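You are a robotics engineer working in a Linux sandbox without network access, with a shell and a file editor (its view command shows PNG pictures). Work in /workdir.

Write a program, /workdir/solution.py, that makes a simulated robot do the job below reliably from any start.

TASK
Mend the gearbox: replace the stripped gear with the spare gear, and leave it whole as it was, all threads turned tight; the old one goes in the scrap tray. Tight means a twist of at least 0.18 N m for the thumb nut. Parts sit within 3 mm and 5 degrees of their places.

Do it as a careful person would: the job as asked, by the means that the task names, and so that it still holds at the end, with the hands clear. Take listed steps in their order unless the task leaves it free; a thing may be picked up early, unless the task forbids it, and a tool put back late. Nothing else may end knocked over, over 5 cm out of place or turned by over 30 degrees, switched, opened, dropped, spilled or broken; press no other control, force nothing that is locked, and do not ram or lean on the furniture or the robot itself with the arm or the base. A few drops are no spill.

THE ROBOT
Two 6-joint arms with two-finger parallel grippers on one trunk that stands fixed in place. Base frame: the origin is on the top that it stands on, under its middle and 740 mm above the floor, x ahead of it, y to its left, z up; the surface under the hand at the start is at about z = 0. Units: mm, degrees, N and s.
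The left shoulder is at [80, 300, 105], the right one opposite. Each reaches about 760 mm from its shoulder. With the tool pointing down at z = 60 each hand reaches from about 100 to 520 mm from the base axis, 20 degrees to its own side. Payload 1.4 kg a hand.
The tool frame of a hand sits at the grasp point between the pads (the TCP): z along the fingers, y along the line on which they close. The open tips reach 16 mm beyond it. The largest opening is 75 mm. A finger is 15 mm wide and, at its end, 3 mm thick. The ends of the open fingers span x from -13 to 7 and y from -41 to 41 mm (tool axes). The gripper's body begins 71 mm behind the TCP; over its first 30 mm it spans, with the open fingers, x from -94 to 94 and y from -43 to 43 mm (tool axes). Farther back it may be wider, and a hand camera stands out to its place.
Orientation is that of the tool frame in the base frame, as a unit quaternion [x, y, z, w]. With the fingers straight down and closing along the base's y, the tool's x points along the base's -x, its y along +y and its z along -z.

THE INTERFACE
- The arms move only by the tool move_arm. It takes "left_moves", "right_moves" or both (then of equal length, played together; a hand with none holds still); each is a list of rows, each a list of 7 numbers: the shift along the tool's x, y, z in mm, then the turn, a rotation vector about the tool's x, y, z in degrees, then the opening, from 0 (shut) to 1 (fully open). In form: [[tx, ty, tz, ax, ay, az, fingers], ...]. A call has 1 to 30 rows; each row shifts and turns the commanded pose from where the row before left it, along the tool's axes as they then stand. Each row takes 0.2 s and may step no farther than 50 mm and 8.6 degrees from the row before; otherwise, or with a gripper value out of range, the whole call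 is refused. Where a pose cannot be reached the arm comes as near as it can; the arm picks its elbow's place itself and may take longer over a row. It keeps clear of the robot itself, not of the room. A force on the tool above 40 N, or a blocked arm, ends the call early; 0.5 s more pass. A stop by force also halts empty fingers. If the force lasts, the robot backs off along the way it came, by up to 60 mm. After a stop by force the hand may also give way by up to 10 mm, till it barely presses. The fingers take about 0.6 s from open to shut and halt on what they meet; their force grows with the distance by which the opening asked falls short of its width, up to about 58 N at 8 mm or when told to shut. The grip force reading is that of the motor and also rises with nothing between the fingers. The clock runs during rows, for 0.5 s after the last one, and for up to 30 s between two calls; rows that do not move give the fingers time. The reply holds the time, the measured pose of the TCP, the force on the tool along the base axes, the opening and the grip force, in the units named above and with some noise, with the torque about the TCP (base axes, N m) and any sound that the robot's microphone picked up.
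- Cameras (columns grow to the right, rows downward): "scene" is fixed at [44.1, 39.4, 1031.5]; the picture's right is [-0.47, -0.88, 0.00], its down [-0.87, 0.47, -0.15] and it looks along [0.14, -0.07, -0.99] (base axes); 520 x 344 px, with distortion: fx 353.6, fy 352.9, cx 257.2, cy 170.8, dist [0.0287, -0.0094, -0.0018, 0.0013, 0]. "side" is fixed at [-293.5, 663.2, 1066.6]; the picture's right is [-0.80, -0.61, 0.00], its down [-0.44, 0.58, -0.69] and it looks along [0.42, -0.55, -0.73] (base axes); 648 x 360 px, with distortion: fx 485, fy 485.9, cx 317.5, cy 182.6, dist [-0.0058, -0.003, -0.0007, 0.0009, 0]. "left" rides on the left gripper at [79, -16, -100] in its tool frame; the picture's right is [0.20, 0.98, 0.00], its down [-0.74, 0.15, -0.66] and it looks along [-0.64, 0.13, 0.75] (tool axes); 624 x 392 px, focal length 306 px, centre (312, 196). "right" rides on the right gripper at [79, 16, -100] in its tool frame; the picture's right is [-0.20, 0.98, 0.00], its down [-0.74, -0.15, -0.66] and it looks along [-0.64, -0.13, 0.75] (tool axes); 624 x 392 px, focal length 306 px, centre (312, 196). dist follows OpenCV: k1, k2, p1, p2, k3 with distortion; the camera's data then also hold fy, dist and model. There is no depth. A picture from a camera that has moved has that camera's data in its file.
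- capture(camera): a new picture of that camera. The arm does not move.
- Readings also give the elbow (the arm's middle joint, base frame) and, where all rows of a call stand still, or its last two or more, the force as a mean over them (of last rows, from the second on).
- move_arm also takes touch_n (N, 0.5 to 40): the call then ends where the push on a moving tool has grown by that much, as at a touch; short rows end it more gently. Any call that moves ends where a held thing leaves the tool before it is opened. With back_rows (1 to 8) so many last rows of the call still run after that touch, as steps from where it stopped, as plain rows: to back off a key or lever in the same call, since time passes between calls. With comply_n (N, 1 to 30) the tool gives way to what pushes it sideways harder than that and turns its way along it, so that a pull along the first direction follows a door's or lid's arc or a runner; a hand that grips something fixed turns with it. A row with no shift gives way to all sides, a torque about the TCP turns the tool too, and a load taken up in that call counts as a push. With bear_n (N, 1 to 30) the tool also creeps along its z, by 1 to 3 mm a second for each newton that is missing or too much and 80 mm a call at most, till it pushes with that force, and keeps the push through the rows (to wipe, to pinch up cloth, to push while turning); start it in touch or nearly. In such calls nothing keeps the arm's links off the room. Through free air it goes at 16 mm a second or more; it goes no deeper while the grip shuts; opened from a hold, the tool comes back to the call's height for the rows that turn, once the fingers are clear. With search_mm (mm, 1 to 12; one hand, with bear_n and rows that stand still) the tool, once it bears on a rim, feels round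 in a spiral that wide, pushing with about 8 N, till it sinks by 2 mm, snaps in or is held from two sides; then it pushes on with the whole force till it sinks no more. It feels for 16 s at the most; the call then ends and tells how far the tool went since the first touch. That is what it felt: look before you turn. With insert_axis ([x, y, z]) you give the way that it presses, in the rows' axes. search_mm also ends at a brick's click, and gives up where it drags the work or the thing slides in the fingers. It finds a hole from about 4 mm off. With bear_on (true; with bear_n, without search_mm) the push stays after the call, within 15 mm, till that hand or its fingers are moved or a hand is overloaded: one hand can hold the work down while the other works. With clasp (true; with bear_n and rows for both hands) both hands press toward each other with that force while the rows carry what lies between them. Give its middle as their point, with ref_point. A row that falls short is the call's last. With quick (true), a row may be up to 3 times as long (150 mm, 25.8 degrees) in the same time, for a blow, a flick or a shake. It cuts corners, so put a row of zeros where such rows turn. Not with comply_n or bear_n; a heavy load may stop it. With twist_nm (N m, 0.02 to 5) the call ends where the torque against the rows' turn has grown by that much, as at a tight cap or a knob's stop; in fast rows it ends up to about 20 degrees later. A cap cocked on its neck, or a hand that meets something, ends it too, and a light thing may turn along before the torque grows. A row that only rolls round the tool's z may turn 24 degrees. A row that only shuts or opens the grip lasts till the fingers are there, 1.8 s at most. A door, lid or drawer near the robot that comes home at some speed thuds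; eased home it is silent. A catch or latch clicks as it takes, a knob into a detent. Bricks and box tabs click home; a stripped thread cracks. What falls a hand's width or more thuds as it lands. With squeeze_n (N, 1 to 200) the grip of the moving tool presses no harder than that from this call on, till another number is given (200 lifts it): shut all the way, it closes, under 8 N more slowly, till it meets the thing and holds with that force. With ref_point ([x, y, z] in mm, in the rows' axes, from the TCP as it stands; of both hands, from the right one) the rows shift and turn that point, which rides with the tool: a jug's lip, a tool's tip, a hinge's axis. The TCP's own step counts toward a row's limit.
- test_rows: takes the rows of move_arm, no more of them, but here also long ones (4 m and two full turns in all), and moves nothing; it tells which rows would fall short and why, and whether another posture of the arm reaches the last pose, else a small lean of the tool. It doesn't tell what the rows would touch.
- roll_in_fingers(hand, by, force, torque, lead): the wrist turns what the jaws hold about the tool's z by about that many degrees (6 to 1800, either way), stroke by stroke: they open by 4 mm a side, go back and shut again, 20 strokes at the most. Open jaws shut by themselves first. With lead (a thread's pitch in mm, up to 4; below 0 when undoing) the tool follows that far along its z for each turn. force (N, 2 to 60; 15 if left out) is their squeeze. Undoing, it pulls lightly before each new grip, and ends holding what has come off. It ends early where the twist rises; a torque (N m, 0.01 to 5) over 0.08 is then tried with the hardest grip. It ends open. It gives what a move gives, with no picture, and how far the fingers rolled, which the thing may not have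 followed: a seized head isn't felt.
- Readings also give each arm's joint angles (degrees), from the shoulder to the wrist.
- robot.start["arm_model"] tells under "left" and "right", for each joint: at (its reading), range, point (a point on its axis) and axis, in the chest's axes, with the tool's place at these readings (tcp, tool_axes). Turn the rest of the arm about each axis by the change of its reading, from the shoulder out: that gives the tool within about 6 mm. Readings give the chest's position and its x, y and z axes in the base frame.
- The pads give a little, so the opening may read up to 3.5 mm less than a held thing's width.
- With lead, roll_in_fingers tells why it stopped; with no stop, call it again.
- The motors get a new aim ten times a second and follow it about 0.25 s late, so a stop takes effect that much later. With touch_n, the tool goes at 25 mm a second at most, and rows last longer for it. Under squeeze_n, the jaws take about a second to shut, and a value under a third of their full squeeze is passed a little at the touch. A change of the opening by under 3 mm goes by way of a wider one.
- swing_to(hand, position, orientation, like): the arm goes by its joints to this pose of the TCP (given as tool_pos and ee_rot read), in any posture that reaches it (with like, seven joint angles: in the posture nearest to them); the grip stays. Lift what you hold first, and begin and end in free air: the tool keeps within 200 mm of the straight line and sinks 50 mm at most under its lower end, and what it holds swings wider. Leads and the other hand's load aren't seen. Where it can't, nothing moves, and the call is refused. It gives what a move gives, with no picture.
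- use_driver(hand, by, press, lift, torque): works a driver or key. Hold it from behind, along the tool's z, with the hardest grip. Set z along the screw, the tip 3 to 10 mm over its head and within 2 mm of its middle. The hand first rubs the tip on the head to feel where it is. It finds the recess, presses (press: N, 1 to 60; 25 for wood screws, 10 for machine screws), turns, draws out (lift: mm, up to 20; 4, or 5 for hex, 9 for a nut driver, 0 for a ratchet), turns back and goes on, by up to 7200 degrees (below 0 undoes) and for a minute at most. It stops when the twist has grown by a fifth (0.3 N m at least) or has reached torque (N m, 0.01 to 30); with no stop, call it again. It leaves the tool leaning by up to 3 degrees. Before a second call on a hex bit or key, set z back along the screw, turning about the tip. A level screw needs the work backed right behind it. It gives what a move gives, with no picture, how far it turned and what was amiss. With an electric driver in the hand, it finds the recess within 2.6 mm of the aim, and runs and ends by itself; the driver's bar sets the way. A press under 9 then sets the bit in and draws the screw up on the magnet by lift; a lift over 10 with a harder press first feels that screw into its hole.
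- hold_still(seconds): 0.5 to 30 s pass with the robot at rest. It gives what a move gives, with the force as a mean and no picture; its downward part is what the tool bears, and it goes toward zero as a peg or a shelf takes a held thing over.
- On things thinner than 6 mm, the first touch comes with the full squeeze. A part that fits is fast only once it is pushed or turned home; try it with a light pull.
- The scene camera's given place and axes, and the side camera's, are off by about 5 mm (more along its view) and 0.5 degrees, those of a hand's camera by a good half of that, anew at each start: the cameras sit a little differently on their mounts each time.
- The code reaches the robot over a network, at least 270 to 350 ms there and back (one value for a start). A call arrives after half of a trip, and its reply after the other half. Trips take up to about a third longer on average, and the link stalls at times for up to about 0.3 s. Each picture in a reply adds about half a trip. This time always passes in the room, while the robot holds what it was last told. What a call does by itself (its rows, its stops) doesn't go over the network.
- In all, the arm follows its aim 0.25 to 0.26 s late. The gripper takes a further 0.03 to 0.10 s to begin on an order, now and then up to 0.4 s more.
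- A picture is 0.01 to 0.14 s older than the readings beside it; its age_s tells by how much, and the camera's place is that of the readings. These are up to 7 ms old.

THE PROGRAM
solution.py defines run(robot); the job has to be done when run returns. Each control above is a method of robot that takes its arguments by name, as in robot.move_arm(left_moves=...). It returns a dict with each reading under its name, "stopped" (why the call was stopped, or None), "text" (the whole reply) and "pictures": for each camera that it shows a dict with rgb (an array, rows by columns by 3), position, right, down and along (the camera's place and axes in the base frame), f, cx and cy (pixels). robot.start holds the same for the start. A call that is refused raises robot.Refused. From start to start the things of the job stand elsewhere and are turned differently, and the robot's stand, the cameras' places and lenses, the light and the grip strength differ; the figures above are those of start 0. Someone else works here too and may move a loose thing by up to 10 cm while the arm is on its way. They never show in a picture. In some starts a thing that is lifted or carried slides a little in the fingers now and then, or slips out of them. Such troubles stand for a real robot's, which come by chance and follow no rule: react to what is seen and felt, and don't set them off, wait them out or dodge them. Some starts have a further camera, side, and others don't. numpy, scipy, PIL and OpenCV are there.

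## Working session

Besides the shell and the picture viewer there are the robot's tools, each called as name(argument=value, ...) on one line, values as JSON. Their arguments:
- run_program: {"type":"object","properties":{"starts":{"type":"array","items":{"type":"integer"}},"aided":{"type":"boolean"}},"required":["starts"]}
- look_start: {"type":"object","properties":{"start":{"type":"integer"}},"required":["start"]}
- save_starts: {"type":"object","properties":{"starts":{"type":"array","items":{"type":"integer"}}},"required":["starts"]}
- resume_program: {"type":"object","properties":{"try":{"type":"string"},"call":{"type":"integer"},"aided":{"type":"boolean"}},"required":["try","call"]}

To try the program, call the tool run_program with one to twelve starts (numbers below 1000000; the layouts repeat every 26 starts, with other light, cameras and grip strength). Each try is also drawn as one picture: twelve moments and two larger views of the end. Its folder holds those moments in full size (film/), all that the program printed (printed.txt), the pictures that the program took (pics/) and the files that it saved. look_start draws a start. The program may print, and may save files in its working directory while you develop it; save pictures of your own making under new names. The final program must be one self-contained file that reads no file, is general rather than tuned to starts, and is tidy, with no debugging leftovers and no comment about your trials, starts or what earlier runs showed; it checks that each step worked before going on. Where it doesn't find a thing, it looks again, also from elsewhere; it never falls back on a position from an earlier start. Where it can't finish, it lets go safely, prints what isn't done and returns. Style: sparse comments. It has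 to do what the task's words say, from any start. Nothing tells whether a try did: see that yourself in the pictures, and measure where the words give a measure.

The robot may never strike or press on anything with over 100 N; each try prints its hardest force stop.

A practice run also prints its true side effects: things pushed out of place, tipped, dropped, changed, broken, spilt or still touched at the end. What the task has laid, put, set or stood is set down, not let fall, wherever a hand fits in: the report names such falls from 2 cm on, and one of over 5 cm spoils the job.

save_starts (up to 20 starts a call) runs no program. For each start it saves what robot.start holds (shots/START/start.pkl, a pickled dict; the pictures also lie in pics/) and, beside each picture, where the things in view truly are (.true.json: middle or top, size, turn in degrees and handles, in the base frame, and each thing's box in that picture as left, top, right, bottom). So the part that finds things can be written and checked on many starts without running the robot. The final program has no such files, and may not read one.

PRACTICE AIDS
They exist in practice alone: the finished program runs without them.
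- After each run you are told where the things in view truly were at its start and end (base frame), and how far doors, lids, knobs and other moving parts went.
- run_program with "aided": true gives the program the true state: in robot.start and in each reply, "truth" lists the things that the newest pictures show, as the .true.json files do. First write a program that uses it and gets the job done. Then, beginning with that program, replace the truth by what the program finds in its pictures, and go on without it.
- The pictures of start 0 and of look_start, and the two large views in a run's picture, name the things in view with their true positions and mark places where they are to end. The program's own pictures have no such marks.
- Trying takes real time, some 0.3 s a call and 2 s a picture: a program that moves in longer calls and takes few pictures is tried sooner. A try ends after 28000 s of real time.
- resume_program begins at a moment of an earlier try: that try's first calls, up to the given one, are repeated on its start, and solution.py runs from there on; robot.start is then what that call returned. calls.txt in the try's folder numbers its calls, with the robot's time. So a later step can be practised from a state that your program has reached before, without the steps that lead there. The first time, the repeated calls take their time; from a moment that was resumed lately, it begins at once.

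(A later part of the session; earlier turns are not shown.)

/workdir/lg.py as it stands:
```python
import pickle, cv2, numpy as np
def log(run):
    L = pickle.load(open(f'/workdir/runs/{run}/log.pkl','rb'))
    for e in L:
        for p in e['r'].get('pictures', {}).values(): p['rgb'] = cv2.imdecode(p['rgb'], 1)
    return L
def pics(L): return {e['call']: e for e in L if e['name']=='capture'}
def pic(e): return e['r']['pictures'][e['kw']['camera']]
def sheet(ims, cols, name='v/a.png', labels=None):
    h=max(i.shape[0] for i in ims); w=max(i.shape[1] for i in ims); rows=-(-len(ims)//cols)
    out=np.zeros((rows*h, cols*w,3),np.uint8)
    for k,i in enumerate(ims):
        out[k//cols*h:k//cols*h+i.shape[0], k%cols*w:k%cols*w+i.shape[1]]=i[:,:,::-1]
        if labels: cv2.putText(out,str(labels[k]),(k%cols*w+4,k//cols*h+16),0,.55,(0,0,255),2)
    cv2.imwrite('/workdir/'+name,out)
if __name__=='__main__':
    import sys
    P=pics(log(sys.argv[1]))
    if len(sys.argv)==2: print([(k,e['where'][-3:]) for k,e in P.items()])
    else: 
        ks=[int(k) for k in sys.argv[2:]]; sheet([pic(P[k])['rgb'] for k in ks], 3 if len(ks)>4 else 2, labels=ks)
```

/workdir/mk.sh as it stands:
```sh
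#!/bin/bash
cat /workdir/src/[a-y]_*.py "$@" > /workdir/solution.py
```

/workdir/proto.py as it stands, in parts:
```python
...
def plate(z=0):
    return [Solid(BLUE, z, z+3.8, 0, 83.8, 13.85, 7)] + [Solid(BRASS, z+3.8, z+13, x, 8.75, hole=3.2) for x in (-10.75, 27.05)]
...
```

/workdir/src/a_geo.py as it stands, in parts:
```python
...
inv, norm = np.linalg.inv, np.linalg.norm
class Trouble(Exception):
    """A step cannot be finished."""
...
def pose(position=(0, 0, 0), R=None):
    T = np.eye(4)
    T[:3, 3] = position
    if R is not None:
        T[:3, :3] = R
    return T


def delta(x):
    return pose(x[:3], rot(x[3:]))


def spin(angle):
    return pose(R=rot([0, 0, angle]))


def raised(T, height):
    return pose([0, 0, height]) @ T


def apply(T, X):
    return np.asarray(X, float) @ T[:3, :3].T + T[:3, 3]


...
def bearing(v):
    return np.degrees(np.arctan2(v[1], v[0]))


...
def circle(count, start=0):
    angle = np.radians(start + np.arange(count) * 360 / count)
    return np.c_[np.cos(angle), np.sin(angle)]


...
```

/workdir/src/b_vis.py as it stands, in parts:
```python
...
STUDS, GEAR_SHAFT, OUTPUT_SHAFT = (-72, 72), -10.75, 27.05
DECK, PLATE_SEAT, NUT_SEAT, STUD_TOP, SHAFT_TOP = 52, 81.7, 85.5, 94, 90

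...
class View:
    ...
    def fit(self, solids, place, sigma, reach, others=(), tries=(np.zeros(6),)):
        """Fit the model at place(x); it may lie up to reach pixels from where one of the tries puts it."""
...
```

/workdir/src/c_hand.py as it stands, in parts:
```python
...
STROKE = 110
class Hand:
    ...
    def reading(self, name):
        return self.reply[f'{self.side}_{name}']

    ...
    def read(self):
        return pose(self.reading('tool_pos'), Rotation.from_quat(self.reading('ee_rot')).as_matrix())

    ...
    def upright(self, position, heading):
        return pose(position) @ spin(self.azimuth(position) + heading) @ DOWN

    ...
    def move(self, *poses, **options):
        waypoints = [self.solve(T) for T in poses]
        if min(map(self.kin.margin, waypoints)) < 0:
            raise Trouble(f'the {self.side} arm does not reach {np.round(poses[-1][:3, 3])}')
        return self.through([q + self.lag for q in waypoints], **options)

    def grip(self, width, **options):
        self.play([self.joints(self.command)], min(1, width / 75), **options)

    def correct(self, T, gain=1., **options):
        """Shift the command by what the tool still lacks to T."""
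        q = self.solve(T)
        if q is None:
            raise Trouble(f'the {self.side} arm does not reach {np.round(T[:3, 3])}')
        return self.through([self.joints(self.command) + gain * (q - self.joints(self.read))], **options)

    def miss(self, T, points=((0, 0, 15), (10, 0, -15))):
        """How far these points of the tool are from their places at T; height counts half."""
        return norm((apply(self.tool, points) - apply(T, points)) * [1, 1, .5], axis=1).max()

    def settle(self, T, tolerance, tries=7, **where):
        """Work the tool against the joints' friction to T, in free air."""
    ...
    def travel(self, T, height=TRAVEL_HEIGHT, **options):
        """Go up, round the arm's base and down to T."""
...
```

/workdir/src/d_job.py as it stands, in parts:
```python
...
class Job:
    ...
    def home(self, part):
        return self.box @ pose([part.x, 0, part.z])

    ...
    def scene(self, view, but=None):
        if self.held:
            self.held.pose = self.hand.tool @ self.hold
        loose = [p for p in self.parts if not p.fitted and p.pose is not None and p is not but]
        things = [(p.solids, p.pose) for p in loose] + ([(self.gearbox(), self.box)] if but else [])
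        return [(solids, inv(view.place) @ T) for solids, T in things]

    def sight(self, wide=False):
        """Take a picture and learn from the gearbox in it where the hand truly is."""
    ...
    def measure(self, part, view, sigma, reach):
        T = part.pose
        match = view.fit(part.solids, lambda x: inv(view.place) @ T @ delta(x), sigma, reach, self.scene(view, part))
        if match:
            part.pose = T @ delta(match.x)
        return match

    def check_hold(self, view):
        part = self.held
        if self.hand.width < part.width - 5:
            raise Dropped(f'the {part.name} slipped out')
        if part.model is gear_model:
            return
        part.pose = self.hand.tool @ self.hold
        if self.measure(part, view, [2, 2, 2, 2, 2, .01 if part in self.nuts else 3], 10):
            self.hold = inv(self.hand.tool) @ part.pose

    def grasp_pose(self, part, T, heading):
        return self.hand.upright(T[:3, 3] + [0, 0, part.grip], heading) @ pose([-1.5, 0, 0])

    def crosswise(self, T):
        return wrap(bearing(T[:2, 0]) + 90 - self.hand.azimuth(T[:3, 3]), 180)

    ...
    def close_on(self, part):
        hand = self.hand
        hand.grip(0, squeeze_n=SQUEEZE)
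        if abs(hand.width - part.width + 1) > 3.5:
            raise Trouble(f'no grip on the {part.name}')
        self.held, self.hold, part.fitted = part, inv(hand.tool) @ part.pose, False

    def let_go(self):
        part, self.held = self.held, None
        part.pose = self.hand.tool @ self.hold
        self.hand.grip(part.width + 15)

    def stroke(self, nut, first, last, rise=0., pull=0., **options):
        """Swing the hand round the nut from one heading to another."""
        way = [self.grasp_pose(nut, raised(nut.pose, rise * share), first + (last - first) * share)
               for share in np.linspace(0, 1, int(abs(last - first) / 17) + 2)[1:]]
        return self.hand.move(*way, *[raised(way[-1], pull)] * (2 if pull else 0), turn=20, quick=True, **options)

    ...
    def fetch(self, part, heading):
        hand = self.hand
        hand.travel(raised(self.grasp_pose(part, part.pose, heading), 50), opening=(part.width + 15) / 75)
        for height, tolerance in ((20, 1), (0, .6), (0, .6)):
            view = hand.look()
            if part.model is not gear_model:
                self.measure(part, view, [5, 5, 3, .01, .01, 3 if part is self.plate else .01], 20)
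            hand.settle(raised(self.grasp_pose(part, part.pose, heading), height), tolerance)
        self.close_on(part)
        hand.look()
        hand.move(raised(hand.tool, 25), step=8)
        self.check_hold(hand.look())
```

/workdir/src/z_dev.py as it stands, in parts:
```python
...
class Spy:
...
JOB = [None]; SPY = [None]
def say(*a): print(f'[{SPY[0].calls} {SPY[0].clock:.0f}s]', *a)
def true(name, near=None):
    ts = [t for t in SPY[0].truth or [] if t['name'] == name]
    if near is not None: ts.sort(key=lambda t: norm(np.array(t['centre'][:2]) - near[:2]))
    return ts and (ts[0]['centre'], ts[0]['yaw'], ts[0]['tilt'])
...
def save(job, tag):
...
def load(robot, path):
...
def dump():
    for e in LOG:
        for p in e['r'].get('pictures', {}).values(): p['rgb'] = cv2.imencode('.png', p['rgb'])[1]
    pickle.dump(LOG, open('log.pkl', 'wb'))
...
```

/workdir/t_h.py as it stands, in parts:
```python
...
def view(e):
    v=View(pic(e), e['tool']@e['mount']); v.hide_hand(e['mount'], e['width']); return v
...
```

View /workdir/v/a.png

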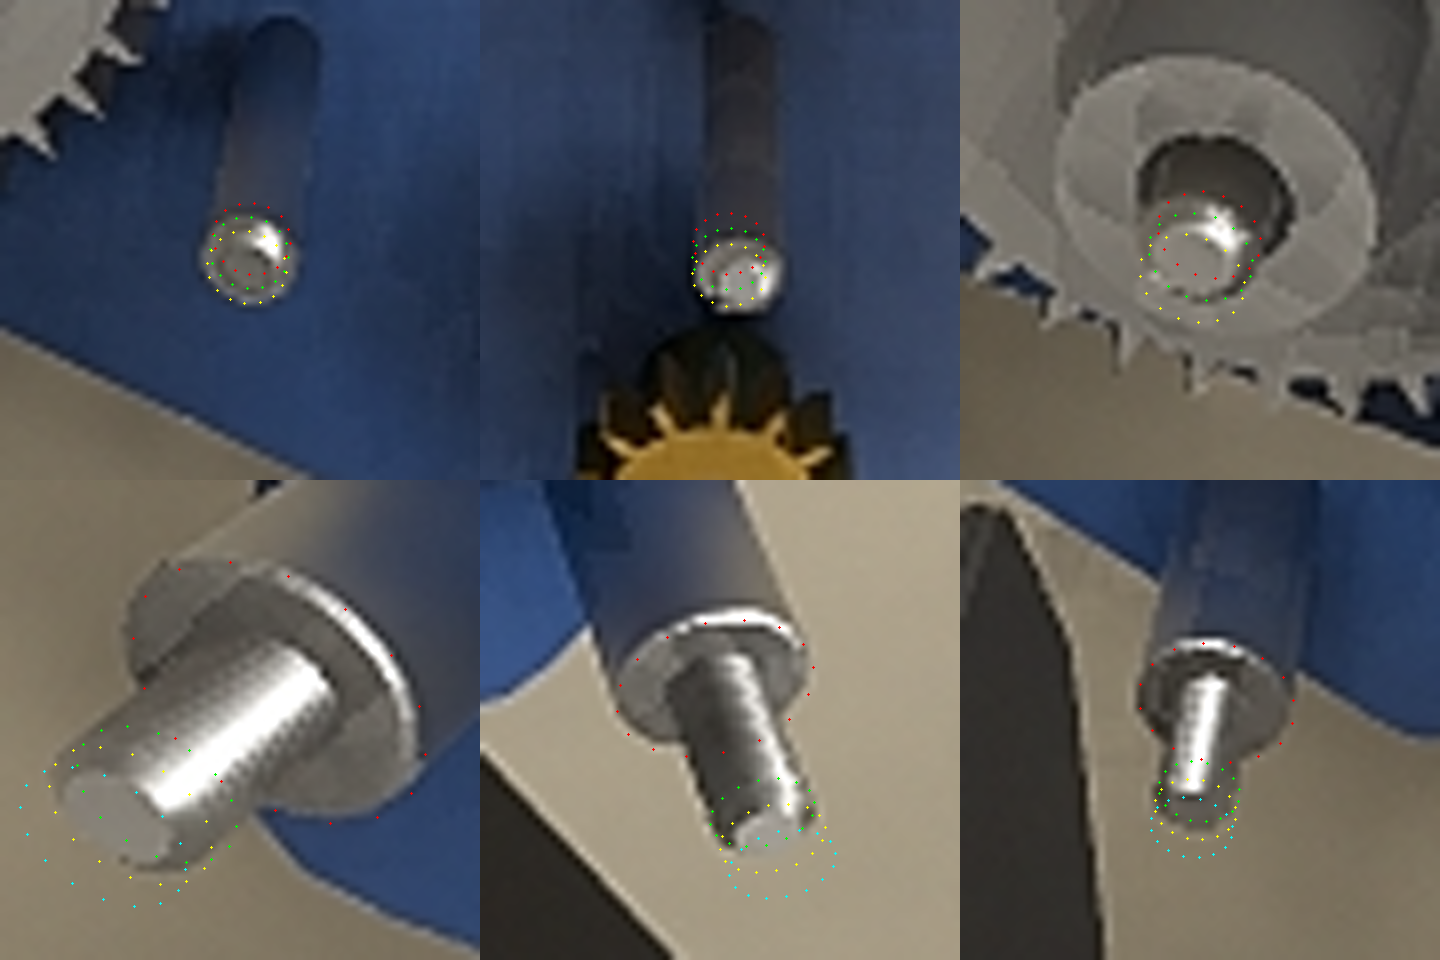

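```bash
cd /workdir; sed -i 's/DECK, PLATE_SEAT, NUT_SEAT, STUD_TOP, SHAFT_TOP = 52, 81.7, 85.5, 94, 90/DECK, PLATE_SEAT, NUT_SEAT, STUD_TOP, SHAFT_TOP = 52, 81.7, 85.5, 94, 87.5/' src/b_vis.py; python3 - <<'EOF'
p='src/d_job.py'; s=open(p).read()
s=s.replace("""        match = view.fit(part.solids, lambda x: inv(view.place) @ T @ delta(x), sigma, reach, self.scene(view, part))
""","""        fit = view.fit_gear if part.model is gear_model else lambda *given: view.fit(part.solids, *given)
        match = fit(lambda x: inv(view.place) @ T @ delta(x), sigma, reach, self.scene(view, part))
""")
s=s.replace("""        if part.model is gear_model:
            return
        part.pose = self.hand.tool @ self.hold
        if self.measure(part, view, [2, 2, 2, 2, 2, .01 if part in self.nuts else 3], 10):""","""        part.pose = self.hand.tool @ self.hold
        if self.measure(part, view, [2, 2, 2, 1.5, 1.5, 3 if part is self.plate else .01], 10):""")
s=s.replace("""    def grasp_pose(self, part, T, heading):
        return""","""    def grasp_pose(self, part, T, heading):
        if part is self.held:
            yaw = bearing((self.hand.upright(T[:3, 3], heading) @ self.hold)[:2, 0])
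            return pose(T[:3, 3]) @ spin(yaw) @ inv(self.hold)
        return""")
s=s.replace("""            if part.model is not gear_model:
                self.measure(part, view, [5, 5, 3, .01, .01, 3 if part is self.plate else .01], 20)
""","""            self.measure(part, view, [5, 5, 3, .01, .01, 3 if part is self.plate else .01], 20)
""")
s+='''
    def height(self):
        return (self.hand.tool @ self.hold)[2, 3]

    def over_place(self, height, heading, offset=(0, 0)):
        part = self.held
        goal = self.box @ pose([part.x + offset[0], offset[1], height])
        return goal @ inv(self.hold) if part is self.plate else self.grasp_pose(part, goal, heading)

    def offer(self, top, heading, offset=(0, 0)):
        """Bring the held part's holes just over their pins."""
        hand, part = self.hand, self.held
        holes = [[x - part.x, 0, 0] for x in STUDS] if part is self.plate else [[0, 0, 0], [0, 0, 15]]
        for clear, tolerance in ((7, 1.), (4, .6), (1.5, .45)):
            self.check_hold(self.sight()[0])
            hand.settle(self.over_place(top + clear, heading, offset), tolerance, points=apply(self.hold, holes))

    def push(self, height):
        """Lower the held part to this height, pressing lightly where it meets something."""
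        hand = self.hand
        while self.height() > height + .7:
            before = self.height()
            hand.correct(raised(hand.tool, -min(5, before - height + 1)), step=2)
            say('push', round(self.height(), 1), hand.reading('wrist_force'), (hand.tool @ self.hold)[:2, 3], hand.strain())
            if hand.strain() > 9:
                return False
        return True

    def tighten(self, nut, heading):
        hand, firm = self.hand, 0
        hand.grip(0, squeeze_n=200)
        while heading > -STROKE - 3:
            heading -= 4
            hand.move(self.grasp_pose(nut, nut.pose, heading), turn=2)
            twist = hand.reading('wrist_torque')[2]
            say('twist', round(heading), twist)
            firm += twist > .27
            if twist > .38 or firm > 5:
                return True
        return False

    def screw(self, nut):
        hand = self.hand
        nut.pose = raised(self.home(nut), self.height() - NUT_SEAT)
        for count in range(16):
            press = 3 if count < 2 else 0
            stopped = self.stroke(nut, STROKE, -STROKE, -2 * STROKE / 360 - press, twist_nm=.3)
            heading = hand.heading(hand.tool)
            nut.pose = raised(nut.pose, (heading - STROKE) / 360)
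            if stopped and self.tighten(nut, heading):
                hand.move(self.grasp_pose(nut, nut.pose, hand.heading(hand.tool)))
                self.let_go()
                nut.fitted = True
                hand.move(raised(hand.tool, 20))
                return
            self.held = None
            hand.move(self.grasp_pose(nut, nut.pose, -STROKE))
            hand.grip(41)
            self.stroke(nut, -STROKE, STROKE)
            hand.settle(self.grasp_pose(nut, nut.pose, STROKE), 1.2)
            self.close_on(nut)
        raise Trouble('a thumb nut does not get tight')
'''
open(p,'w').write(s)
p='src/c_hand.py'; s=open(p).read()
s=s.replace("""    def miss(self""","""    def strain(self):
        \"\"\"How far the command lies below the tool; the arm presses with about 1.3 N for each mm.\"\"\"
        return self.read[2, 3] - self.command[2, 3]

    def miss(self""")
open(p,'w').write(s)
EOF
cat > e2.py <<'EOF'

def run(robot):
    robot = SPY[0] = Spy(robot); job = JOB[0] = load(robot, '/workdir/runs/010_start0/state_spare.pkl'); hand = job.hand
    try:
        job.offer(SHAFT_TOP, 0)
        ok = job.push(DECK); job.check_hold(job.sight()[0]); say(ok, true('spare gear'), true('output gear'), true('motor pinion'))
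        for turn in (4, 8, 12, 6, 0, -4, -8, -12):
            if ok: break
            hand.move(job.over_place(job.height() - 5, turn), turn=2); say(turn, job.height(), hand.reading('wrist_torque')[2])
            ok = job.height() < DECK + 5 and job.push(DECK)
        job.let_go(); job.spare.fitted = True; hand.move(raised(hand.tool, 35)); job.sight()
        say(true('spare gear'), true('output gear'), true('motor pinion'))
        save(job, 'gear')
        job.fetch(job.plate, job.crosswise(job.plate.pose))
        hand.travel(job.over_place(STUD_TOP + 15, 0)); job.offer(STUD_TOP, 0)
        save(job, 'plate')
        ok = job.push(PLATE_SEAT - 2); job.check_hold(job.sight()[0]); say(ok, true('bearing plate'))
        job.let_go(); job.plate.fitted = True; hand.move(raised(hand.tool, 25)); job.sight()
        for nut in job.nuts:
            job.fetch(nut, 0)
            hand.travel(job.over_place(STUD_TOP + 15, STROKE)); job.offer(STUD_TOP, STROKE)
            job.push(NUT_SEAT + 4); job.screw(nut); job.sight(); say(true('thumb nut', nut.pose[:3, 3]))
            save(job, 'nut%d' % nut.x)
    finally:
        dump()
EOF
./mk.sh src/z_dev.py e2.py
```

```text
(no output)
```

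resume_program(try="010_start0", call=204, aided=true)

```text
start 0: the program ran to its end; ended at 703 s after 207 calls; force stops 0; side effects: none; picture: runs/011_start0/film.png
truly, at the start (base frame, mm): output gear middle [280.0, -164.0, 66.0], turned -90.0 degrees; spare gear middle [268.0, -291.0, 14.0], turned 103.0 degrees; bearing plate middle [280.0, -137.0, 87.0], turned -90.0 degrees; thumb nut middle [280.0, -65.0, 92.0], turned -90.0 degrees; thumb nut middle [280.0, -209.0, 92.0], turned -90.0 degrees; stripped gear middle [280.0, -126.0, 66.0], turned -90.0 degrees; scrap top [145.0, 133.0, 4.0], turned -123.0 degrees; gearbox leaflet middle [520.0, -37.0, 133.0], turned -83.0 degrees; scrap tray middle [145.0, 133.0, 14.0], turned -123.0 degrees; box of circlips middle [650.0, -488.0, 37.0], turned -92.0 degrees; cross screwdriver middle [390.0, 699.0, 101.0], turned -90.0 degrees; box of motor brushes middle [658.0, -623.0, 37.0], turned -87.0 degrees
truly, at the end (base frame, mm): motor pinion middle [280.0, -93.0, 61.0], turned -88.0 degrees; output gear middle [280.0, -164.0, 66.0], turned -90.0 degrees; spare gear middle [280.0, -126.0, 72.0], turned 121.0 degrees; bearing plate middle [323.0, -120.0, 67.0], turned -52.0 degrees; thumb nut middle [280.0, -65.0, 96.0], turned 52.0 degrees; thumb nut middle [280.0, -209.0, 92.0], turned -57.0 degrees; stripped gear middle [147.0, 131.0, 18.0], turned -49.0 degrees; scrap top [145.0, 133.0, 4.0], turned -123.0 degrees; gearbox leaflet middle [520.0, -37.0, 133.0], turned -83.0 degrees; cross screwdriver middle [390.0, 699.0, 101.0], turned -90.0 degrees; tool block middle [390.0, 740.0, 35.0], turned -90.0 degrees; track roller middle [210.0, 780.0, 12.0], turned -90.0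 degrees; scrap tray middle [145.0, 133.0, 14.0], turned -123.0 degrees
asure thumb nut 0.74 26 [-0.02 -0.    0.03 -0.01  0.06 -0.  ] [ 279.41 -208.62   98.47] tilt 0.6 ([280.0, -209.0, 105.0], -56.0, 1)
[143 585s] settle 0.27 [-0.19  0.31 -0.01 -0.02 -0.3  -0.64]
[144 586s] push 91.5 [-0.5, 0.8, -0.1] [ 279.91 -208.87] 1.7737565893807954
[145 587s] push 90.3 [0.7, 1.5, 4.3] [ 279.69 -209.47] 3.5767860002420946
[146 588s] push 90.2 [-0.1, 2.9, 5.8] [ 279.68 -209.67] 5.282060327738094
[147 589s] push 90.2 [0.4, 3.3, 8.0] [ 279.68 -209.66] 6.987521731620305
[148 593s] stroke [-1.06 -0.89 -1.69] [0.7, -0.6, 4.9] 0.13
[152 599s] settle 0.66 [-0.32  0.21  0.05  0.01 -0.44 -0.72]
[153 601s] close_on thumb nut 23.7 40.7 [ 0.91 -1.26 17.33]
[154 604s] stroke [-1.37 -1.1  -1.83] [1.0, -0.1, 1.8] 0.05
[158 611s] settle 0.32 [-0.34  0.14  0.06  0.11 -0.52 -0.81]
[159 612s] close_on thumb nut 24.4 41.1 [ 2.28 -0.95 17.18]
[160 616s] stroke [-1.2  -0.36 -1.67] [-0.3, 0.6, -2.1] 0.05
[165 624s] settle 1.24 [-0.39  0.18  0.03  0.12 -0.61 -0.9 ]
[166 625s] close_on thumb nut 24.0 40.7 [ 1.78 -1.51 16.96]
[167 629s] stroke [-2.04 -0.48 -1.86] [-4.3, -2.8, -3.0] 0.12
[171 635s] settle 0.30 [-0.39  0.05  0.09  0.16 -0.62 -0.94]
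[172 637s] close_on thumb nut 24.0 39.9 [ 1.76 -0.72 17.51]
[173 640s] stroke [-0.98 -0.23 -1.61] [2.8, 0.6, 1.6] 0.0
[177 647s] settle 1.14 [-0.33 -0.12  0.24  0.11 -0.58 -0.85]
[178 649s] close_on thumb nut 24.3 40.1 [ 2.24 -1.07 17.41]
[179 652s] stroke [-1.49 -0.12 -1.64] [5.0, 1.3, 1.3] 0.07
[182 658s] settle 1.16 [-0.27 -0.13  0.23  0.15 -0.59 -0.87]
[183 659s] close_on thumb nut 24.3 40.7 [ 1.41 -0.87 16.7 ]
[184 663s] stroke [-1.24 -0.74 -1.32] [2.4, 0.6, -0.4] 0.12
[187 668s] settle 0.91 [-0.29 -0.21  0.32  0.1  -0.58 -0.88]
[188 670s] close_on thumb nut 23.9 40.7 [ 1.46 -1.17 17.67]
[189 674s] stroke [-1.16 -0.23 -1.63] [7.6, 1.1, 3.4] 0.07
[193 680s] settle 0.44 [-0.32 -0.21  0.31  0.16 -0.54 -0.81]
[194 682s] close_on thumb nut 23.9 39.6 [ 1.7  -1.19 17.41]
[195 685s] stroke [-1.82 -0.45 -1.67] [3.4, -0.1, 0.7] 0.1
[198 691s] settle 0.87 [-0.31 -0.18  0.32  0.12 -0.53 -0.87]
[199 692s] close_on thumb nut 24.2 40.5 [ 2.08 -1.1  17.65]
[200 696s]   !! ['stopped in row 13 (right hand): the torque grew by the amount asked; the commanded pose is now the measured one']
[200 696s] stroke [-1.68 -0.35 -1.7 ] [-1.5, 0.2, -0.7] -0.13
[202 698s] twist -100 0.22
[203 700s] twist -104 0.44
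[207 703s] sight 0.72 137 [ 0.19  1.12 -1.14 -0.18  0.05  0.03]
[207 703s] ([280.0, -209.0, 92.0], -57.0, 0)
[207 703s] == saved nut72
```

```bash
cd /workdir; head -95 runs/011_start0/printed.txt | cut -c1-200; python3 lg.py 011_start0 | cut -c1-2000
```

```text
[1 395s] sight 0.96 131 [ 0.49  0.32  1.38 -0.02  0.23 -0.09]
[1 395s] measure spare gear 0.65 28 [-0.97 -0.07 -0.04  0.13 -0.03 -0.  ] [ 278.5  -127.69  100.39] tilt 0.4 ([279.0, -128.0, 113.0], 139.0, 0)
[4 399s] settle 0.43 [ 0.04 -0.1   0.13 -0.04 -0.06  0.02]
[5 399s] sight 0.94 124 [-0.72  0.17 -1.05  0.05 -0.23  0.  ]
[5 399s] measure spare gear 0.65 28 [-0.17  0.1   0.2   0.14  0.13  0.  ] [ 280.17 -125.67   94.99] tilt 0.3 ([281.0, -126.0, 108.0], 140.0, 1)
[10 405s] settle 0.61 [ 0.03 -0.08  0.07 -0.05 -0.05  0.01]
[11 405s] sight 0.95 127 [ 0.32 -0.   -0.05 -0.04 -0.05  0.02]
[11 405s] measure spare gear 0.63 27 [-0.07  0.03  0.02  0.09  0.12  0.  ] [ 280.14 -126.83   91.43] tilt 0.2 ([281.0, -127.0, 104.0], 140.0, 1)
[15 409s] settle 0.48 [-0.01 -0.05  0.01 -0.05 -0.07  0.02]
[16 411s] push 86.8 [4.5, 3.8, 3.1] [ 281.84 -125.33] 1.6409368889296587
[17 412s] push 86.4 [1.8, 1.3, 5.5] [ 281.24 -124.64] 6.25081569845733
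[18 414s] push 86.1 [2.6, 1.2, 7.9] [ 281.29 -124.57] 11.066503784279021
[19 414s] sight 0.95 125 [ 0.33 -1.59 -0.43  0.05  0.04 -0.01]
[19 414s] measure spare gear 0.64 28 [-0.06  0.02 -0.01  0.04  0.12 -0.  ] [ 281.94 -126.08   86.49] tilt 0.9 ([282.0, -126.0, 100.0], 139.0, 1)
[19 414s] False ([282.0, -126.0, 100.0], 139.0, 1) ([280.0, -164.0, 66.0], -90.0, 0) ([280.0, -93.0, 61.0], -90.0, 0)
[20 416s] 4 86.6767055144938 -0.06
[21 417s] 8 86.84309392364183 -0.1
[22 418s] 12 86.75163680375667 -0.05
[23 420s] 6 86.72147537315311 0.08
[24 421s] 0 81.91327532199472 0.07
[25 422s] -4 77.71669020649193 -0.01
[26 424s] -8 72.77421479829219 0.06
[27 425s] -12 68.05406909618763 0.03
[30 427s] sight 0.93 141 [-0.7   0.7   0.32 -0.14 -0.11  0.03]
[30 427s] ([280.0, -126.0, 74.0], 129.0, 1) ([280.0, -164.0, 66.0], -90.0, 0) ([280.0, -93.0, 61.0], -90.0, 0)
[30 427s] == saved gear
[32 433s] measure bearing plate 0.86 204 [ 1.68  0.69 -0.57 -0.   -0.    1.02] [ 199.02 -470.22    0.6 ] tilt 1.0 ([193.0, -475.0, 7.0], -142.0, 0)
[33 435s] settle 0.40 [-0.04 -0.02  0.13 -0.14 -0.12  0.04]
[34 435s] measure bearing plate 0.83 194 [ 0.84  0.06 -0.06 -0.   -0.   -0.1 ] [ 198.4  -470.8     0.55] tilt 1.0 ([193.0, -475.0, 7.0], -142.0, 0)
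[36 438s] settle 0.59 [-0.09  0.05  0.21 -0.27 -0.11 -0.03]
[37 438s] measure bearing plate 0.83 188 [ 0.08  0.01 -0.09 -0.   -0.   -0.04] [ 198.35 -470.86    0.46] tilt 1.0 ([193.0, -475.0, 7.0], -142.0, 0)
[38 440s] settle 0.57 [-0.1   0.16  0.23 -0.37 -0.07 -0.13]
[39 441s] close_on bearing plate 17.4 40.3 [ 1.2  -0.18 20.76]
[42 443s] measure bearing plate 0.94 194 [ 0.56 -0.07  0.41 -0.38 -1.04 -0.78] [ 196.93 -470.39   21.12] tilt 1.2 ([192.0, -476.0, 26.0], -142.0, 0)
[44 449s] sight 0.91 126 [ 0.14 -0.33 -0.23  0.05  0.07  0.05]
[44 449s] measure bearing plate 0.94 152 [-0.06  0.08 -0.09 -0.16 -0.03 -0.08] [ 281.09 -124.92  107.5 ] tilt 0.3 ([281.0, -136.0, 113.0], -90.0, 0)
[45 451s] settle 0.87 [-0.21  0.04  0.23 -0.28 -0.15 -0.2 ]
[46 451s] sight 0.92 133 [ 0.06 -0.07  0.14  0.04  0.06 -0.04]
[46 451s] measure bearing plate 0.96 154 [-0.01  0.01 -0.   -0.03  0.01 -0.  ] [ 279.43 -126.24  100.04] tilt 0.4 ([279.0, -137.0, 106.0], -90.0, 1)
[49 455s] settle 0.67 [-0.21 -0.04  0.07 -0.08 -0.21 -0.19]
[50 455s] sight 0.92 131 [-0.1   0.61  0.35 -0.01 -0.09 -0.08]
[50 455s] measure bearing plate 0.96 155 [ 0.01 -0.02  0.01  0.1   0.05  0.  ] [ 280.2  -126.18   97.09] tilt 0.3 ([280.0, -137.0, 103.0], -90.0, 0)
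[53 458s] settle 0.45 [-0.15 -0.03  0.1  -0.06 -0.2  -0.07]
[53 458s] == saved plate
[54 460s] push 90.0 [2.3, 0.4, 0.5] [ 280.14 -126.79] -0.4278096218968983
[55 461s] push 88.8 [-2.2, -1.3, 0.8] [ 279.92 -126.47] 3.3876035933965056
[56 463s] push 88.4 [-0.6, 0.4, 4.9] [ 279.81 -126.25] 8.104510330813383
[57 464s] push 88.1 [2.3, 1.5, 9.7] [ 279.68 -126.12] 12.930799744925935
[58 464s] sight 0.93 133 [ 0.08 -0.38 -0.82  0.05  0.04  0.04]
[58 464s] measure bearing plate 0.96 154 [-0.02  0.01 -0.03 -0.04  0.07  0.01] [ 279.59 -126.52   88.89] tilt 1.0 ([279.0, -137.0, 94.0], -90.0, 1)
[58 464s] False ([279.0, -137.0, 94.0], -90.0, 1)
[61 467s] sight 0.50 163 [-0.33  1.23  4.52 -0.14  0.21 -0.13]
[63 472s] measure thumb nut 0.93 65 [ 2.09 -1.57 -0.08 -0.   -0.   -0.  ] [ 374.44 -405.45   -1.48] tilt 0.3 ([376.0, -404.0, 7.0], 129.0, 0)
[66 476s] settle 1.03 [-0.12  0.04  0.03 -0.   -0.18 -0.03]
[67 476s] measure thumb nut 0.88 65 [-0.39  0.61 -0.34 -0.    0.    0.  ] [ 374.6  -404.74   -1.83] tilt 0.3 ([376.0, -404.0, 7.0], 129.0, 0)
[70 480s] settle 0.55 [-0.06  0.13  0.09 -0.14 -0.16 -0.08]
[71 480s] measure thumb nut 0.89 67 [-0.68  0.81  0.54 -0.   -0.   -0.  ] [ 374.69 -403.69   -1.3 ] tilt 0.3 ([376.0, -404.0, 7.0], 129.0, 0)
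[71 480s] settle 0.57 [-0.02  0.19  0.14 -0.23 -0.14 -0.12]
[72 482s] close_on thumb nut 24.1 40.5 [ 1.32  1.73 16.84]
[75 484s] measure thumb nut 0.88 35 [ 0.86 -2.18 -0.08  0.11  0.09 -0.  ] [ 372.61 -407.08   18.7 ] tilt 0.8 ([374.0, -406.0, 26.0], 129.0, 1)
[78 493s] sight 0.39 70 [-0.24 -0.    5.63  0.07  0.11 -0.18]
[78 493s] measure thumb nut 0.86 32 [-0.18 -0.13  0.24 -0.06  0.02 -0.  ] [280.59 -64.18 107.43] tilt 0.6 ([281.0, -65.0, 112.0], -57.0, 0)
[80 495s] settle 0.31 [ 0.01  0.06  0.11 -0.19 -0.08 -0.14]
[81 495s] sight 0.32 60 [ 1.25 -1.43  6.01 -0.34  0.25  0.38]
[81 495s] measure thumb nut 0.86 31 [-0.14 -0.08  0.21 -0.05  0.08 -0.  ] [280.14 -65.31 101.43] tilt 0.5 ([280.0, -66.0, 105.0], -56.0, 1)
[83 498s] settle 0.27 [ 0.01  0.08  0.06 -0.14 -0.14 -0.12]
[84 498s] sight 0.42 79 [ 1.79 -1.7   5.97 -0.24  0.14  0.48]
[84 498s] measure thumb nut 0.87 33 [-0.08 -0.01  0.09 -0.06  0.08 -0.  ] [280.14 -65.07  98.6 ] tilt 0.5 ([280.0, -66.0, 103.0], -56.0, 1)
[91 506s] settle 1.04 [ 0.02  0.07  0.03 -0.07 -0.09 -0.08]
[92 507s] push 93.3 [1.6, 2.7, 3.2] [280.53 -64.36] 3.080501279613003
[93 508s] push 93.0 [2.2, 3.2, 7.0] [280.76 -64.57] 7.593787326264291
[94 510s] push 92.8 [0.8, 3.9, 10.0] [280.95 -64.66] 11.910554029044391
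[95 513s] stroke [-0.6  0.7 -1.2] [5.9, 4.6, 3.7] 0.11
[104 525s] settle 0.87 [ 0.03  0.03  0.06 -0.04 -0.1  -0.09]
[105 527s] close_on thumb nut 23.6 40.5 [ 2.22  0.31 17.94]
[106 531s] stroke [ 0.05  2.02 -1.87] [3.6, 2.5, 5.0] 0.13
[109 536s] settle 1.19 [ 0.01 -0.07  0.12 -0.03 -0.15 -0.13]
[110 542s] close_on thumb nut 25.8 39.7 [ 1.55  0.8  16.25]
[111 545s]   !! ['stopped in row 10 (right hand): the torque grew by the amount asked; the commanded pose is now the measured one']
[111 545s] stroke [ 1.91  2.78 -0.94] [-2.9, -2.4, -1.1] 0.03
[113 547s] twist -30 0.34
[114 548s] twist -34 0.51
[118 552s] sight 0.40 144 [ 0.19 -0.31  3.31  0.75 -0.47 -0.16]
[118 552s] ([280.0, -65.0, 96.0], 52.0, 0)
[118 552s] == saved nut-72
[120 557s] measure thumb nut 0.95 61 [ 3.27  1.55 -0.69 -0.    0.    0.  ] [ 324.28 -452.49   -1.24] tilt 0.4 ([326.0, -451.0, 7.0], 142.0, 0)
[123 561s] settle 1.25 [ 0.1   0.18  0.02 -0.03 -0.15 -0.2 ]
[124 561s] measure thumb nut 0.91 58 [ 0.02  0.77 -0.08 -0.   -0.    0.  ] [ 324.7  -451.85   -1.32] tilt 0.4 ([326.0, -451.0, 7.0], 142.0, 0)
[125 563s] settle 0.63 [ 0.14  0.42 -0.05 -0.03 -0.12 -0.2 ]
[126 563s] measure thumb nut 0.89 57 [-0.11  0.57  0.1   0.   -0.   -0.  ] [ 324.91 -451.31   -1.23] tilt 0.4 ([326.0, -451.0, 7.0], 142.0, 0)
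[126 563s] settle 0.48 [ 0.18  0.6  -0.1  -0.03 -0.11 -0.2 ]
[127 565s] close_on thumb nut 24.1 39.9 [ 1.93  0.71 17.58]
[130 567s] measure thumb nut 0.80 32 [-0.   -1.42  0.1   0.08 -0.08 -0.  ] [ 322.3  -451.41   20.05] tilt 0.5 ([323.0, -451.0, 28.0], 142.0, 0)
[132 574s] sight 0.55 150 [-0.6   0.71  0.57  0.2   0.1   0.08]
[132 574s] measure thumb nut 0.78 29 [-0.05 -0.06  0.07 -0.03  0.04 -0.  ] [ 280.24 -207.59  108.42] tilt 0.5 ([280.0, -208.0, 115.0], -56.0, 1)
[(1, ['g', 'sight', 'look']), (5, ['g', 'sight', 'look']), (11, ['g', 'sight', 'look']), (19, ['g', 'sight', 'look']), (30, ['g', 'sight', 'look']), (32, ['run', 'fetch', 'look']), (34, ['run', 'fetch', 'look']), (37, ['run', 'fetch', 'look']), (40, ['run', 'fetch', 'look']), (42, ['run', 'fetch', 'look']), (44, ['g', 'sight', 'look']), (46, ['g', 'sight', 'look']), (50, ['g', 'sight', 'look']), (58, ['g', 'sight', 'look']), (61, ['g', 'sight', 'look']), (63, ['run', 'fetch', 'look']), (67, ['run', 'fetch', 'look']), (71, ['run', 'fetch', 'look']), (73, ['run', 'fetch', 'look']), (75, ['run', 'fetch', 'look']), (78, ['g', 'sight', 'look']), (81, ['g', 'sight', 'look']), (84, ['g', 'sight', 'look']), (118, ['g', 'sight', 'look']), (120, ['run', 'fetch', 'look']), (124, ['run', 'fetch', 'look']), (126, ['run', 'fetch', 'look']), (128, ['run', 'fetch', 'look']), (130, ['run', 'fetch', 'look']), (132, ['g', 'sight', 'look']), (134, ['g', 'sight', 'look']), (141, ['g', 'sight', 'look']), (207, ['g', 'sight', 'look'])]
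```

View /workdir/runs/011_start0/film.png

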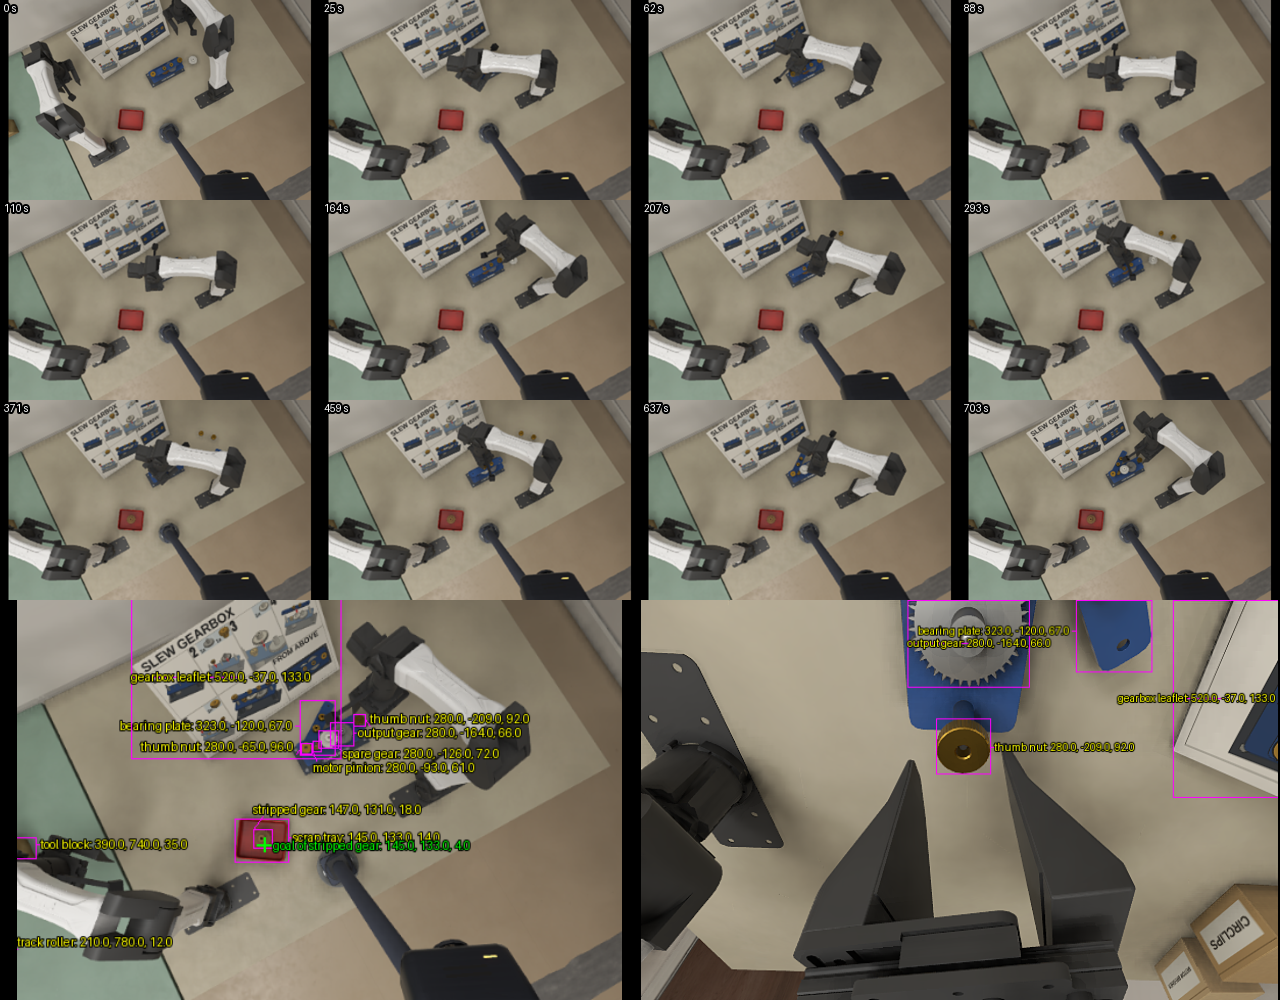

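```bash
cd /workdir; python3 - <<'EOF'
p='src/d_job.py'; s=open(p).read()
a=s.index("    def offer(self"); b=s.index("    def tighten(self")
s=s[:a]+'''    def thread_on(self, top, depth, heading):
        """Bring the held part down till its pins, whose tops are at this height, are that deep in its holes."""
        hand, part = self.hand, self.held
        holes = [[x - part.x, 0, 0] for x in STUDS] if part is self.plate else [[0, 0, 0]]
        for offset in [(0, 0), (0, 0), *(1.3 * circle(5))]:
            for clear in (12, 8):
                self.check_hold(self.sight()[0])
                hand.settle(self.over_place(top + clear, heading, offset), .8, 4, points=apply(self.hold, holes))
            self.check_hold(self.sight()[0])
            for _ in range(14):
                height = self.height()
                if height < top - depth:
                    return
                off = hand.miss(self.over_place(height, heading, offset), apply(self.hold, holes))
                step = .6 if height > top and height - top < 3 * off else 2.2
                say('down', round(height, 1), round(off, 2), hand.reading('wrist_force'), round(hand.strain(), 1))
                hand.correct(self.over_place(height - min(step, 7 - hand.strain()), heading, offset), step=2)
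            hand.move(self.over_place(top + 12, heading), step=4)
        raise Trouble(f'the {part.name} does not go onto its pins')

    def push(self, height, heading, beyond=5):
        """Lower the held part toward this height till it gets there or meets something."""
        while True:
            before = self.height()
            self.hand.move(self.over_place(max(before - 8, height - beyond), heading), step=2.5)
            say('push', round(self.height(), 1), self.hand.reading('wrist_force'), round(self.hand.strain(), 1))
            if self.height() < height + 1 or self.height() > before - 1.5:
                return self.height() < height + 1.5

    def mesh(self, heading):
        """Twist the gear to and fro under a light push till it has sunk into the teeth on both sides."""
        for turn in (5, 10, 15, 8, 0, -5, -10, -15, -22, -12, 0, 12, 22, 10, 0):
            if self.push(DECK, heading + self.turn):
                break
            self.turn = turn
            self.hand.move(self.over_place(self.height() - 6, heading + turn), turn=1.5)
            say('mesh', turn, round(self.height(), 1), self.hand.reading('wrist_torque')[2])
        self.hand.move(self.over_place(DECK - 3, heading), turn=2)
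        return self.height() < DECK + 1.5

'''+s[b:]
open(p,'w').write(s)
EOF
cat > e2.py <<'EOF'

def run(robot):
    robot = SPY[0] = Spy(robot); job = JOB[0] = load(robot, '/workdir/runs/010_start0/state_spare.pkl'); hand = job.hand
    def state(): job.check_hold(job.sight()[0]); say(true('spare gear'), true('output gear'), true('motor pinion'))
    try:
        for heading in (0, 4, 8, 17):
            job.thread_on(SHAFT_TOP, 4, heading); job.turn = 0
            say('meshed', job.mesh(heading)); state()
            if heading == 17: break
            hand.move(*[job.over_place(h, heading) for h in np.arange(56, 102, 4)], step=4)
        job.let_go(); job.spare.fitted = True; hand.move(raised(hand.tool, 35)); job.sight()
        say(true('spare gear'), true('output gear'), true('motor pinion'))
        save(job, 'gear')
        job.fetch(job.plate, job.crosswise(job.plate.pose))
        hand.travel(job.over_place(STUD_TOP + 15, 0))
        for k in range(3):
            job.thread_on(STUD_TOP, 3, 0)
            ok = job.push(PLATE_SEAT, 0); job.check_hold(job.sight()[0]); say(ok, true('bearing plate'))
            if k < 2: hand.move(*[job.over_place(h, 0) for h in np.arange(86, 108, 4)], step=4)
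        job.let_go(); job.plate.fitted = True; hand.move(raised(hand.tool, 25)); job.sight()
        save(job, 'plate')
    finally:
        dump()
EOF
./mk.sh src/z_dev.py e2.py
```

```text
(no output)
```

resume_program(try="010_start0", call=204, aided=true)

```text
start 0: the program ran to its end; ended at 609 s after 173 calls; force stops 0; side effects: none; picture: runs/012_start0/film.png
truly, at the start (base frame, mm): output gear middle [280.0, -164.0, 66.0], turned -90.0 degrees; spare gear middle [268.0, -291.0, 14.0], turned 103.0 degrees; bearing plate middle [280.0, -137.0, 87.0], turned -90.0 degrees; thumb nut middle [280.0, -65.0, 92.0], turned -90.0 degrees; thumb nut middle [280.0, -209.0, 92.0], turned -90.0 degrees; stripped gear middle [280.0, -126.0, 66.0], turned -90.0 degrees; scrap top [145.0, 133.0, 4.0], turned -123.0 degrees; gearbox leaflet middle [520.0, -37.0, 133.0], turned -83.0 degrees; scrap tray middle [145.0, 133.0, 14.0], turned -123.0 degrees; box of circlips middle [650.0, -488.0, 37.0], turned -92.0 degrees; cross screwdriver middle [390.0, 699.0, 101.0], turned -90.0 degrees; box of motor brushes middle [658.0, -623.0, 37.0], turned -87.0 degrees
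truly, at the end (base frame, mm): motor pinion middle [280.0, -93.0, 61.0], turned -62.0 degrees; output gear middle [280.0, -164.0, 66.0], turned -88.0 degrees; spare gear middle [280.0, -126.0, 66.0], turned 159.0 degrees; bearing plate middle [280.0, -137.0, 87.0], turned -90.0 degrees; thumb nut middle [376.0, -404.0, 7.0], turned 129.0 degrees; thumb nut middle [326.0, -451.0, 7.0], turned 142.0 degrees; stripped gear middle [147.0, 131.0, 18.0], turned -49.0 degrees; scrap top [145.0, 133.0, 4.0], turned -123.0 degrees; gearbox leaflet middle [520.0, -37.0, 133.0], turned -83.0 degrees; cross screwdriver middle [390.0, 699.0, 101.0], turned -90.0 degrees; scrap tray middle [145.0, 133.0, 14.0], turned -123.0 degrees; tool block middle [390.0, 740.0, 35.0], turned -90.0 degrees; track roller middle [210.0, 780.0, 12.0], turned -90.0 degrees
 -0.01  0.01  0.01  0.03  0.01] [ 279.82 -126.13  106.06] tilt 0.0 ([280.0, -137.0, 112.0], -90.0, 0)
[143 575s] settle 0.83 [ 0.11 -0.21 -0.12  0.1  -0.01  0.08]
[144 575s] sight 0.92 130 [ 0.19 -0.77  0.06  0.06  0.03  0.07]
[144 575s] measure bearing plate 0.93 150 [-0.01  0.   -0.01  0.    0.04 -0.01] [ 279.17 -126.6   102.15] tilt 0.1 ([279.0, -137.0, 108.0], -90.0, 0)
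[144 575s] down 102.2 0.92 [1.7, 1.6, 0.6] -1.8
[145 577s] down 101.1 0.31 [-3.4, -1.0, -2.3] -0.6
[146 578s] down 100.2 1.33 [-1.9, -1.5, 0.6] 0.8
[147 579s] down 97.3 0.29 [4.5, 3.6, 1.6] 0.0
[148 580s] down 96.3 0.28 [0.4, -0.4, -0.4] 1.2
[149 582s] down 92.2 0.54 [1.4, 1.4, 0.7] -0.8
[151 584s] push 85.8 [-0.6, 0.2, 0.3] 1.9
[152 585s] push 81.8 [1.4, 0.9, 2.3] 2.6
[153 585s] sight 0.92 130 [-0.03  0.39 -0.24 -0.01 -0.01 -0.08]
[153 585s] measure bearing plate 0.96 149 [-0.05  0.03 -0.01 -0.05  0.07 -0.07] [ 280.04 -125.85   82.08] tilt 0.3 ([280.0, -137.0, 88.0], -90.0, 0)
[153 585s] True ([280.0, -137.0, 88.0], -90.0, 0)
[155 589s] sight 0.91 126 [ 0.2   0.41  0.35 -0.03 -0.01 -0.07]
[155 589s] measure bearing plate 0.93 148 [-0.01 -0.01  0.01 -0.07  0.02  0.01] [ 280.14 -125.6   104.69] tilt 0.1 ([280.0, -137.0, 110.0], -90.0, 0)
[156 591s] settle 0.52 [ 0.12 -0.32 -0.07  0.1   0.02  0.12]
[157 591s] sight 0.91 126 [ 0.05  0.41  0.1  -0.01 -0.11 -0.01]
[157 591s] measure bearing plate 0.92 149 [ 0.01 -0.02  0.02  0.03  0.03  0.02] [ 280.26 -125.55  105.84] tilt 0.2 ([280.0, -137.0, 111.0], -90.0, 0)
[160 595s] settle 0.91 [ 0.08 -0.39 -0.02  0.03  0.    0.13]
[161 595s] sight 0.91 128 [-0.02 -0.41 -0.03  0.02  0.13  0.01]
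[161 595s] measure bearing plate 0.93 151 [ 0.01 -0.    0.01  0.04  0.06  0.02] [ 279.62 -127.51  102.21] tilt 0.1 ([279.0, -138.0, 108.0], -90.0, 0)
[161 595s] down 102.2 1.32 [3.2, 4.1, 0.3] -2.1
[162 597s] down 101.8 1.06 [4.5, 3.7, 1.7] -0.3
[163 598s] down 100.1 0.9 [0.4, -0.4, -0.1] 0.3
[164 600s] down 96.6 0.5 [1.4, 1.0, 0.9] -1.0
[165 601s] down 95.5 0.29 [1.9, 0.3, -0.2] 0.1
[166 602s] down 93.4 0.32 [1.1, 0.5, -0.3] 0.2
[167 603s] down 91.5 0.65 [1.1, 0.4, 0.8] 0.5
[169 606s] push 81.8 [4.4, 3.4, 3.4] 0.3
[170 606s] sight 0.94 131 [-0.61 -0.71  0.05  0.01  0.12  0.09]
[170 606s] measure bearing plate 0.95 148 [-0.01  0.01 -0.01  0.04 -0.01 -0.02] [ 280.21 -126.31   81.7 ] tilt 0.0 ([280.0, -137.0, 87.0], -90.0, 0)
[170 606s] True ([280.0, -137.0, 87.0], -90.0, 0)
[173 609s] sight 0.93 300 [-0.21  0.1  -0.01  0.06 -0.13  0.04]
[173 609s] == saved plate
```

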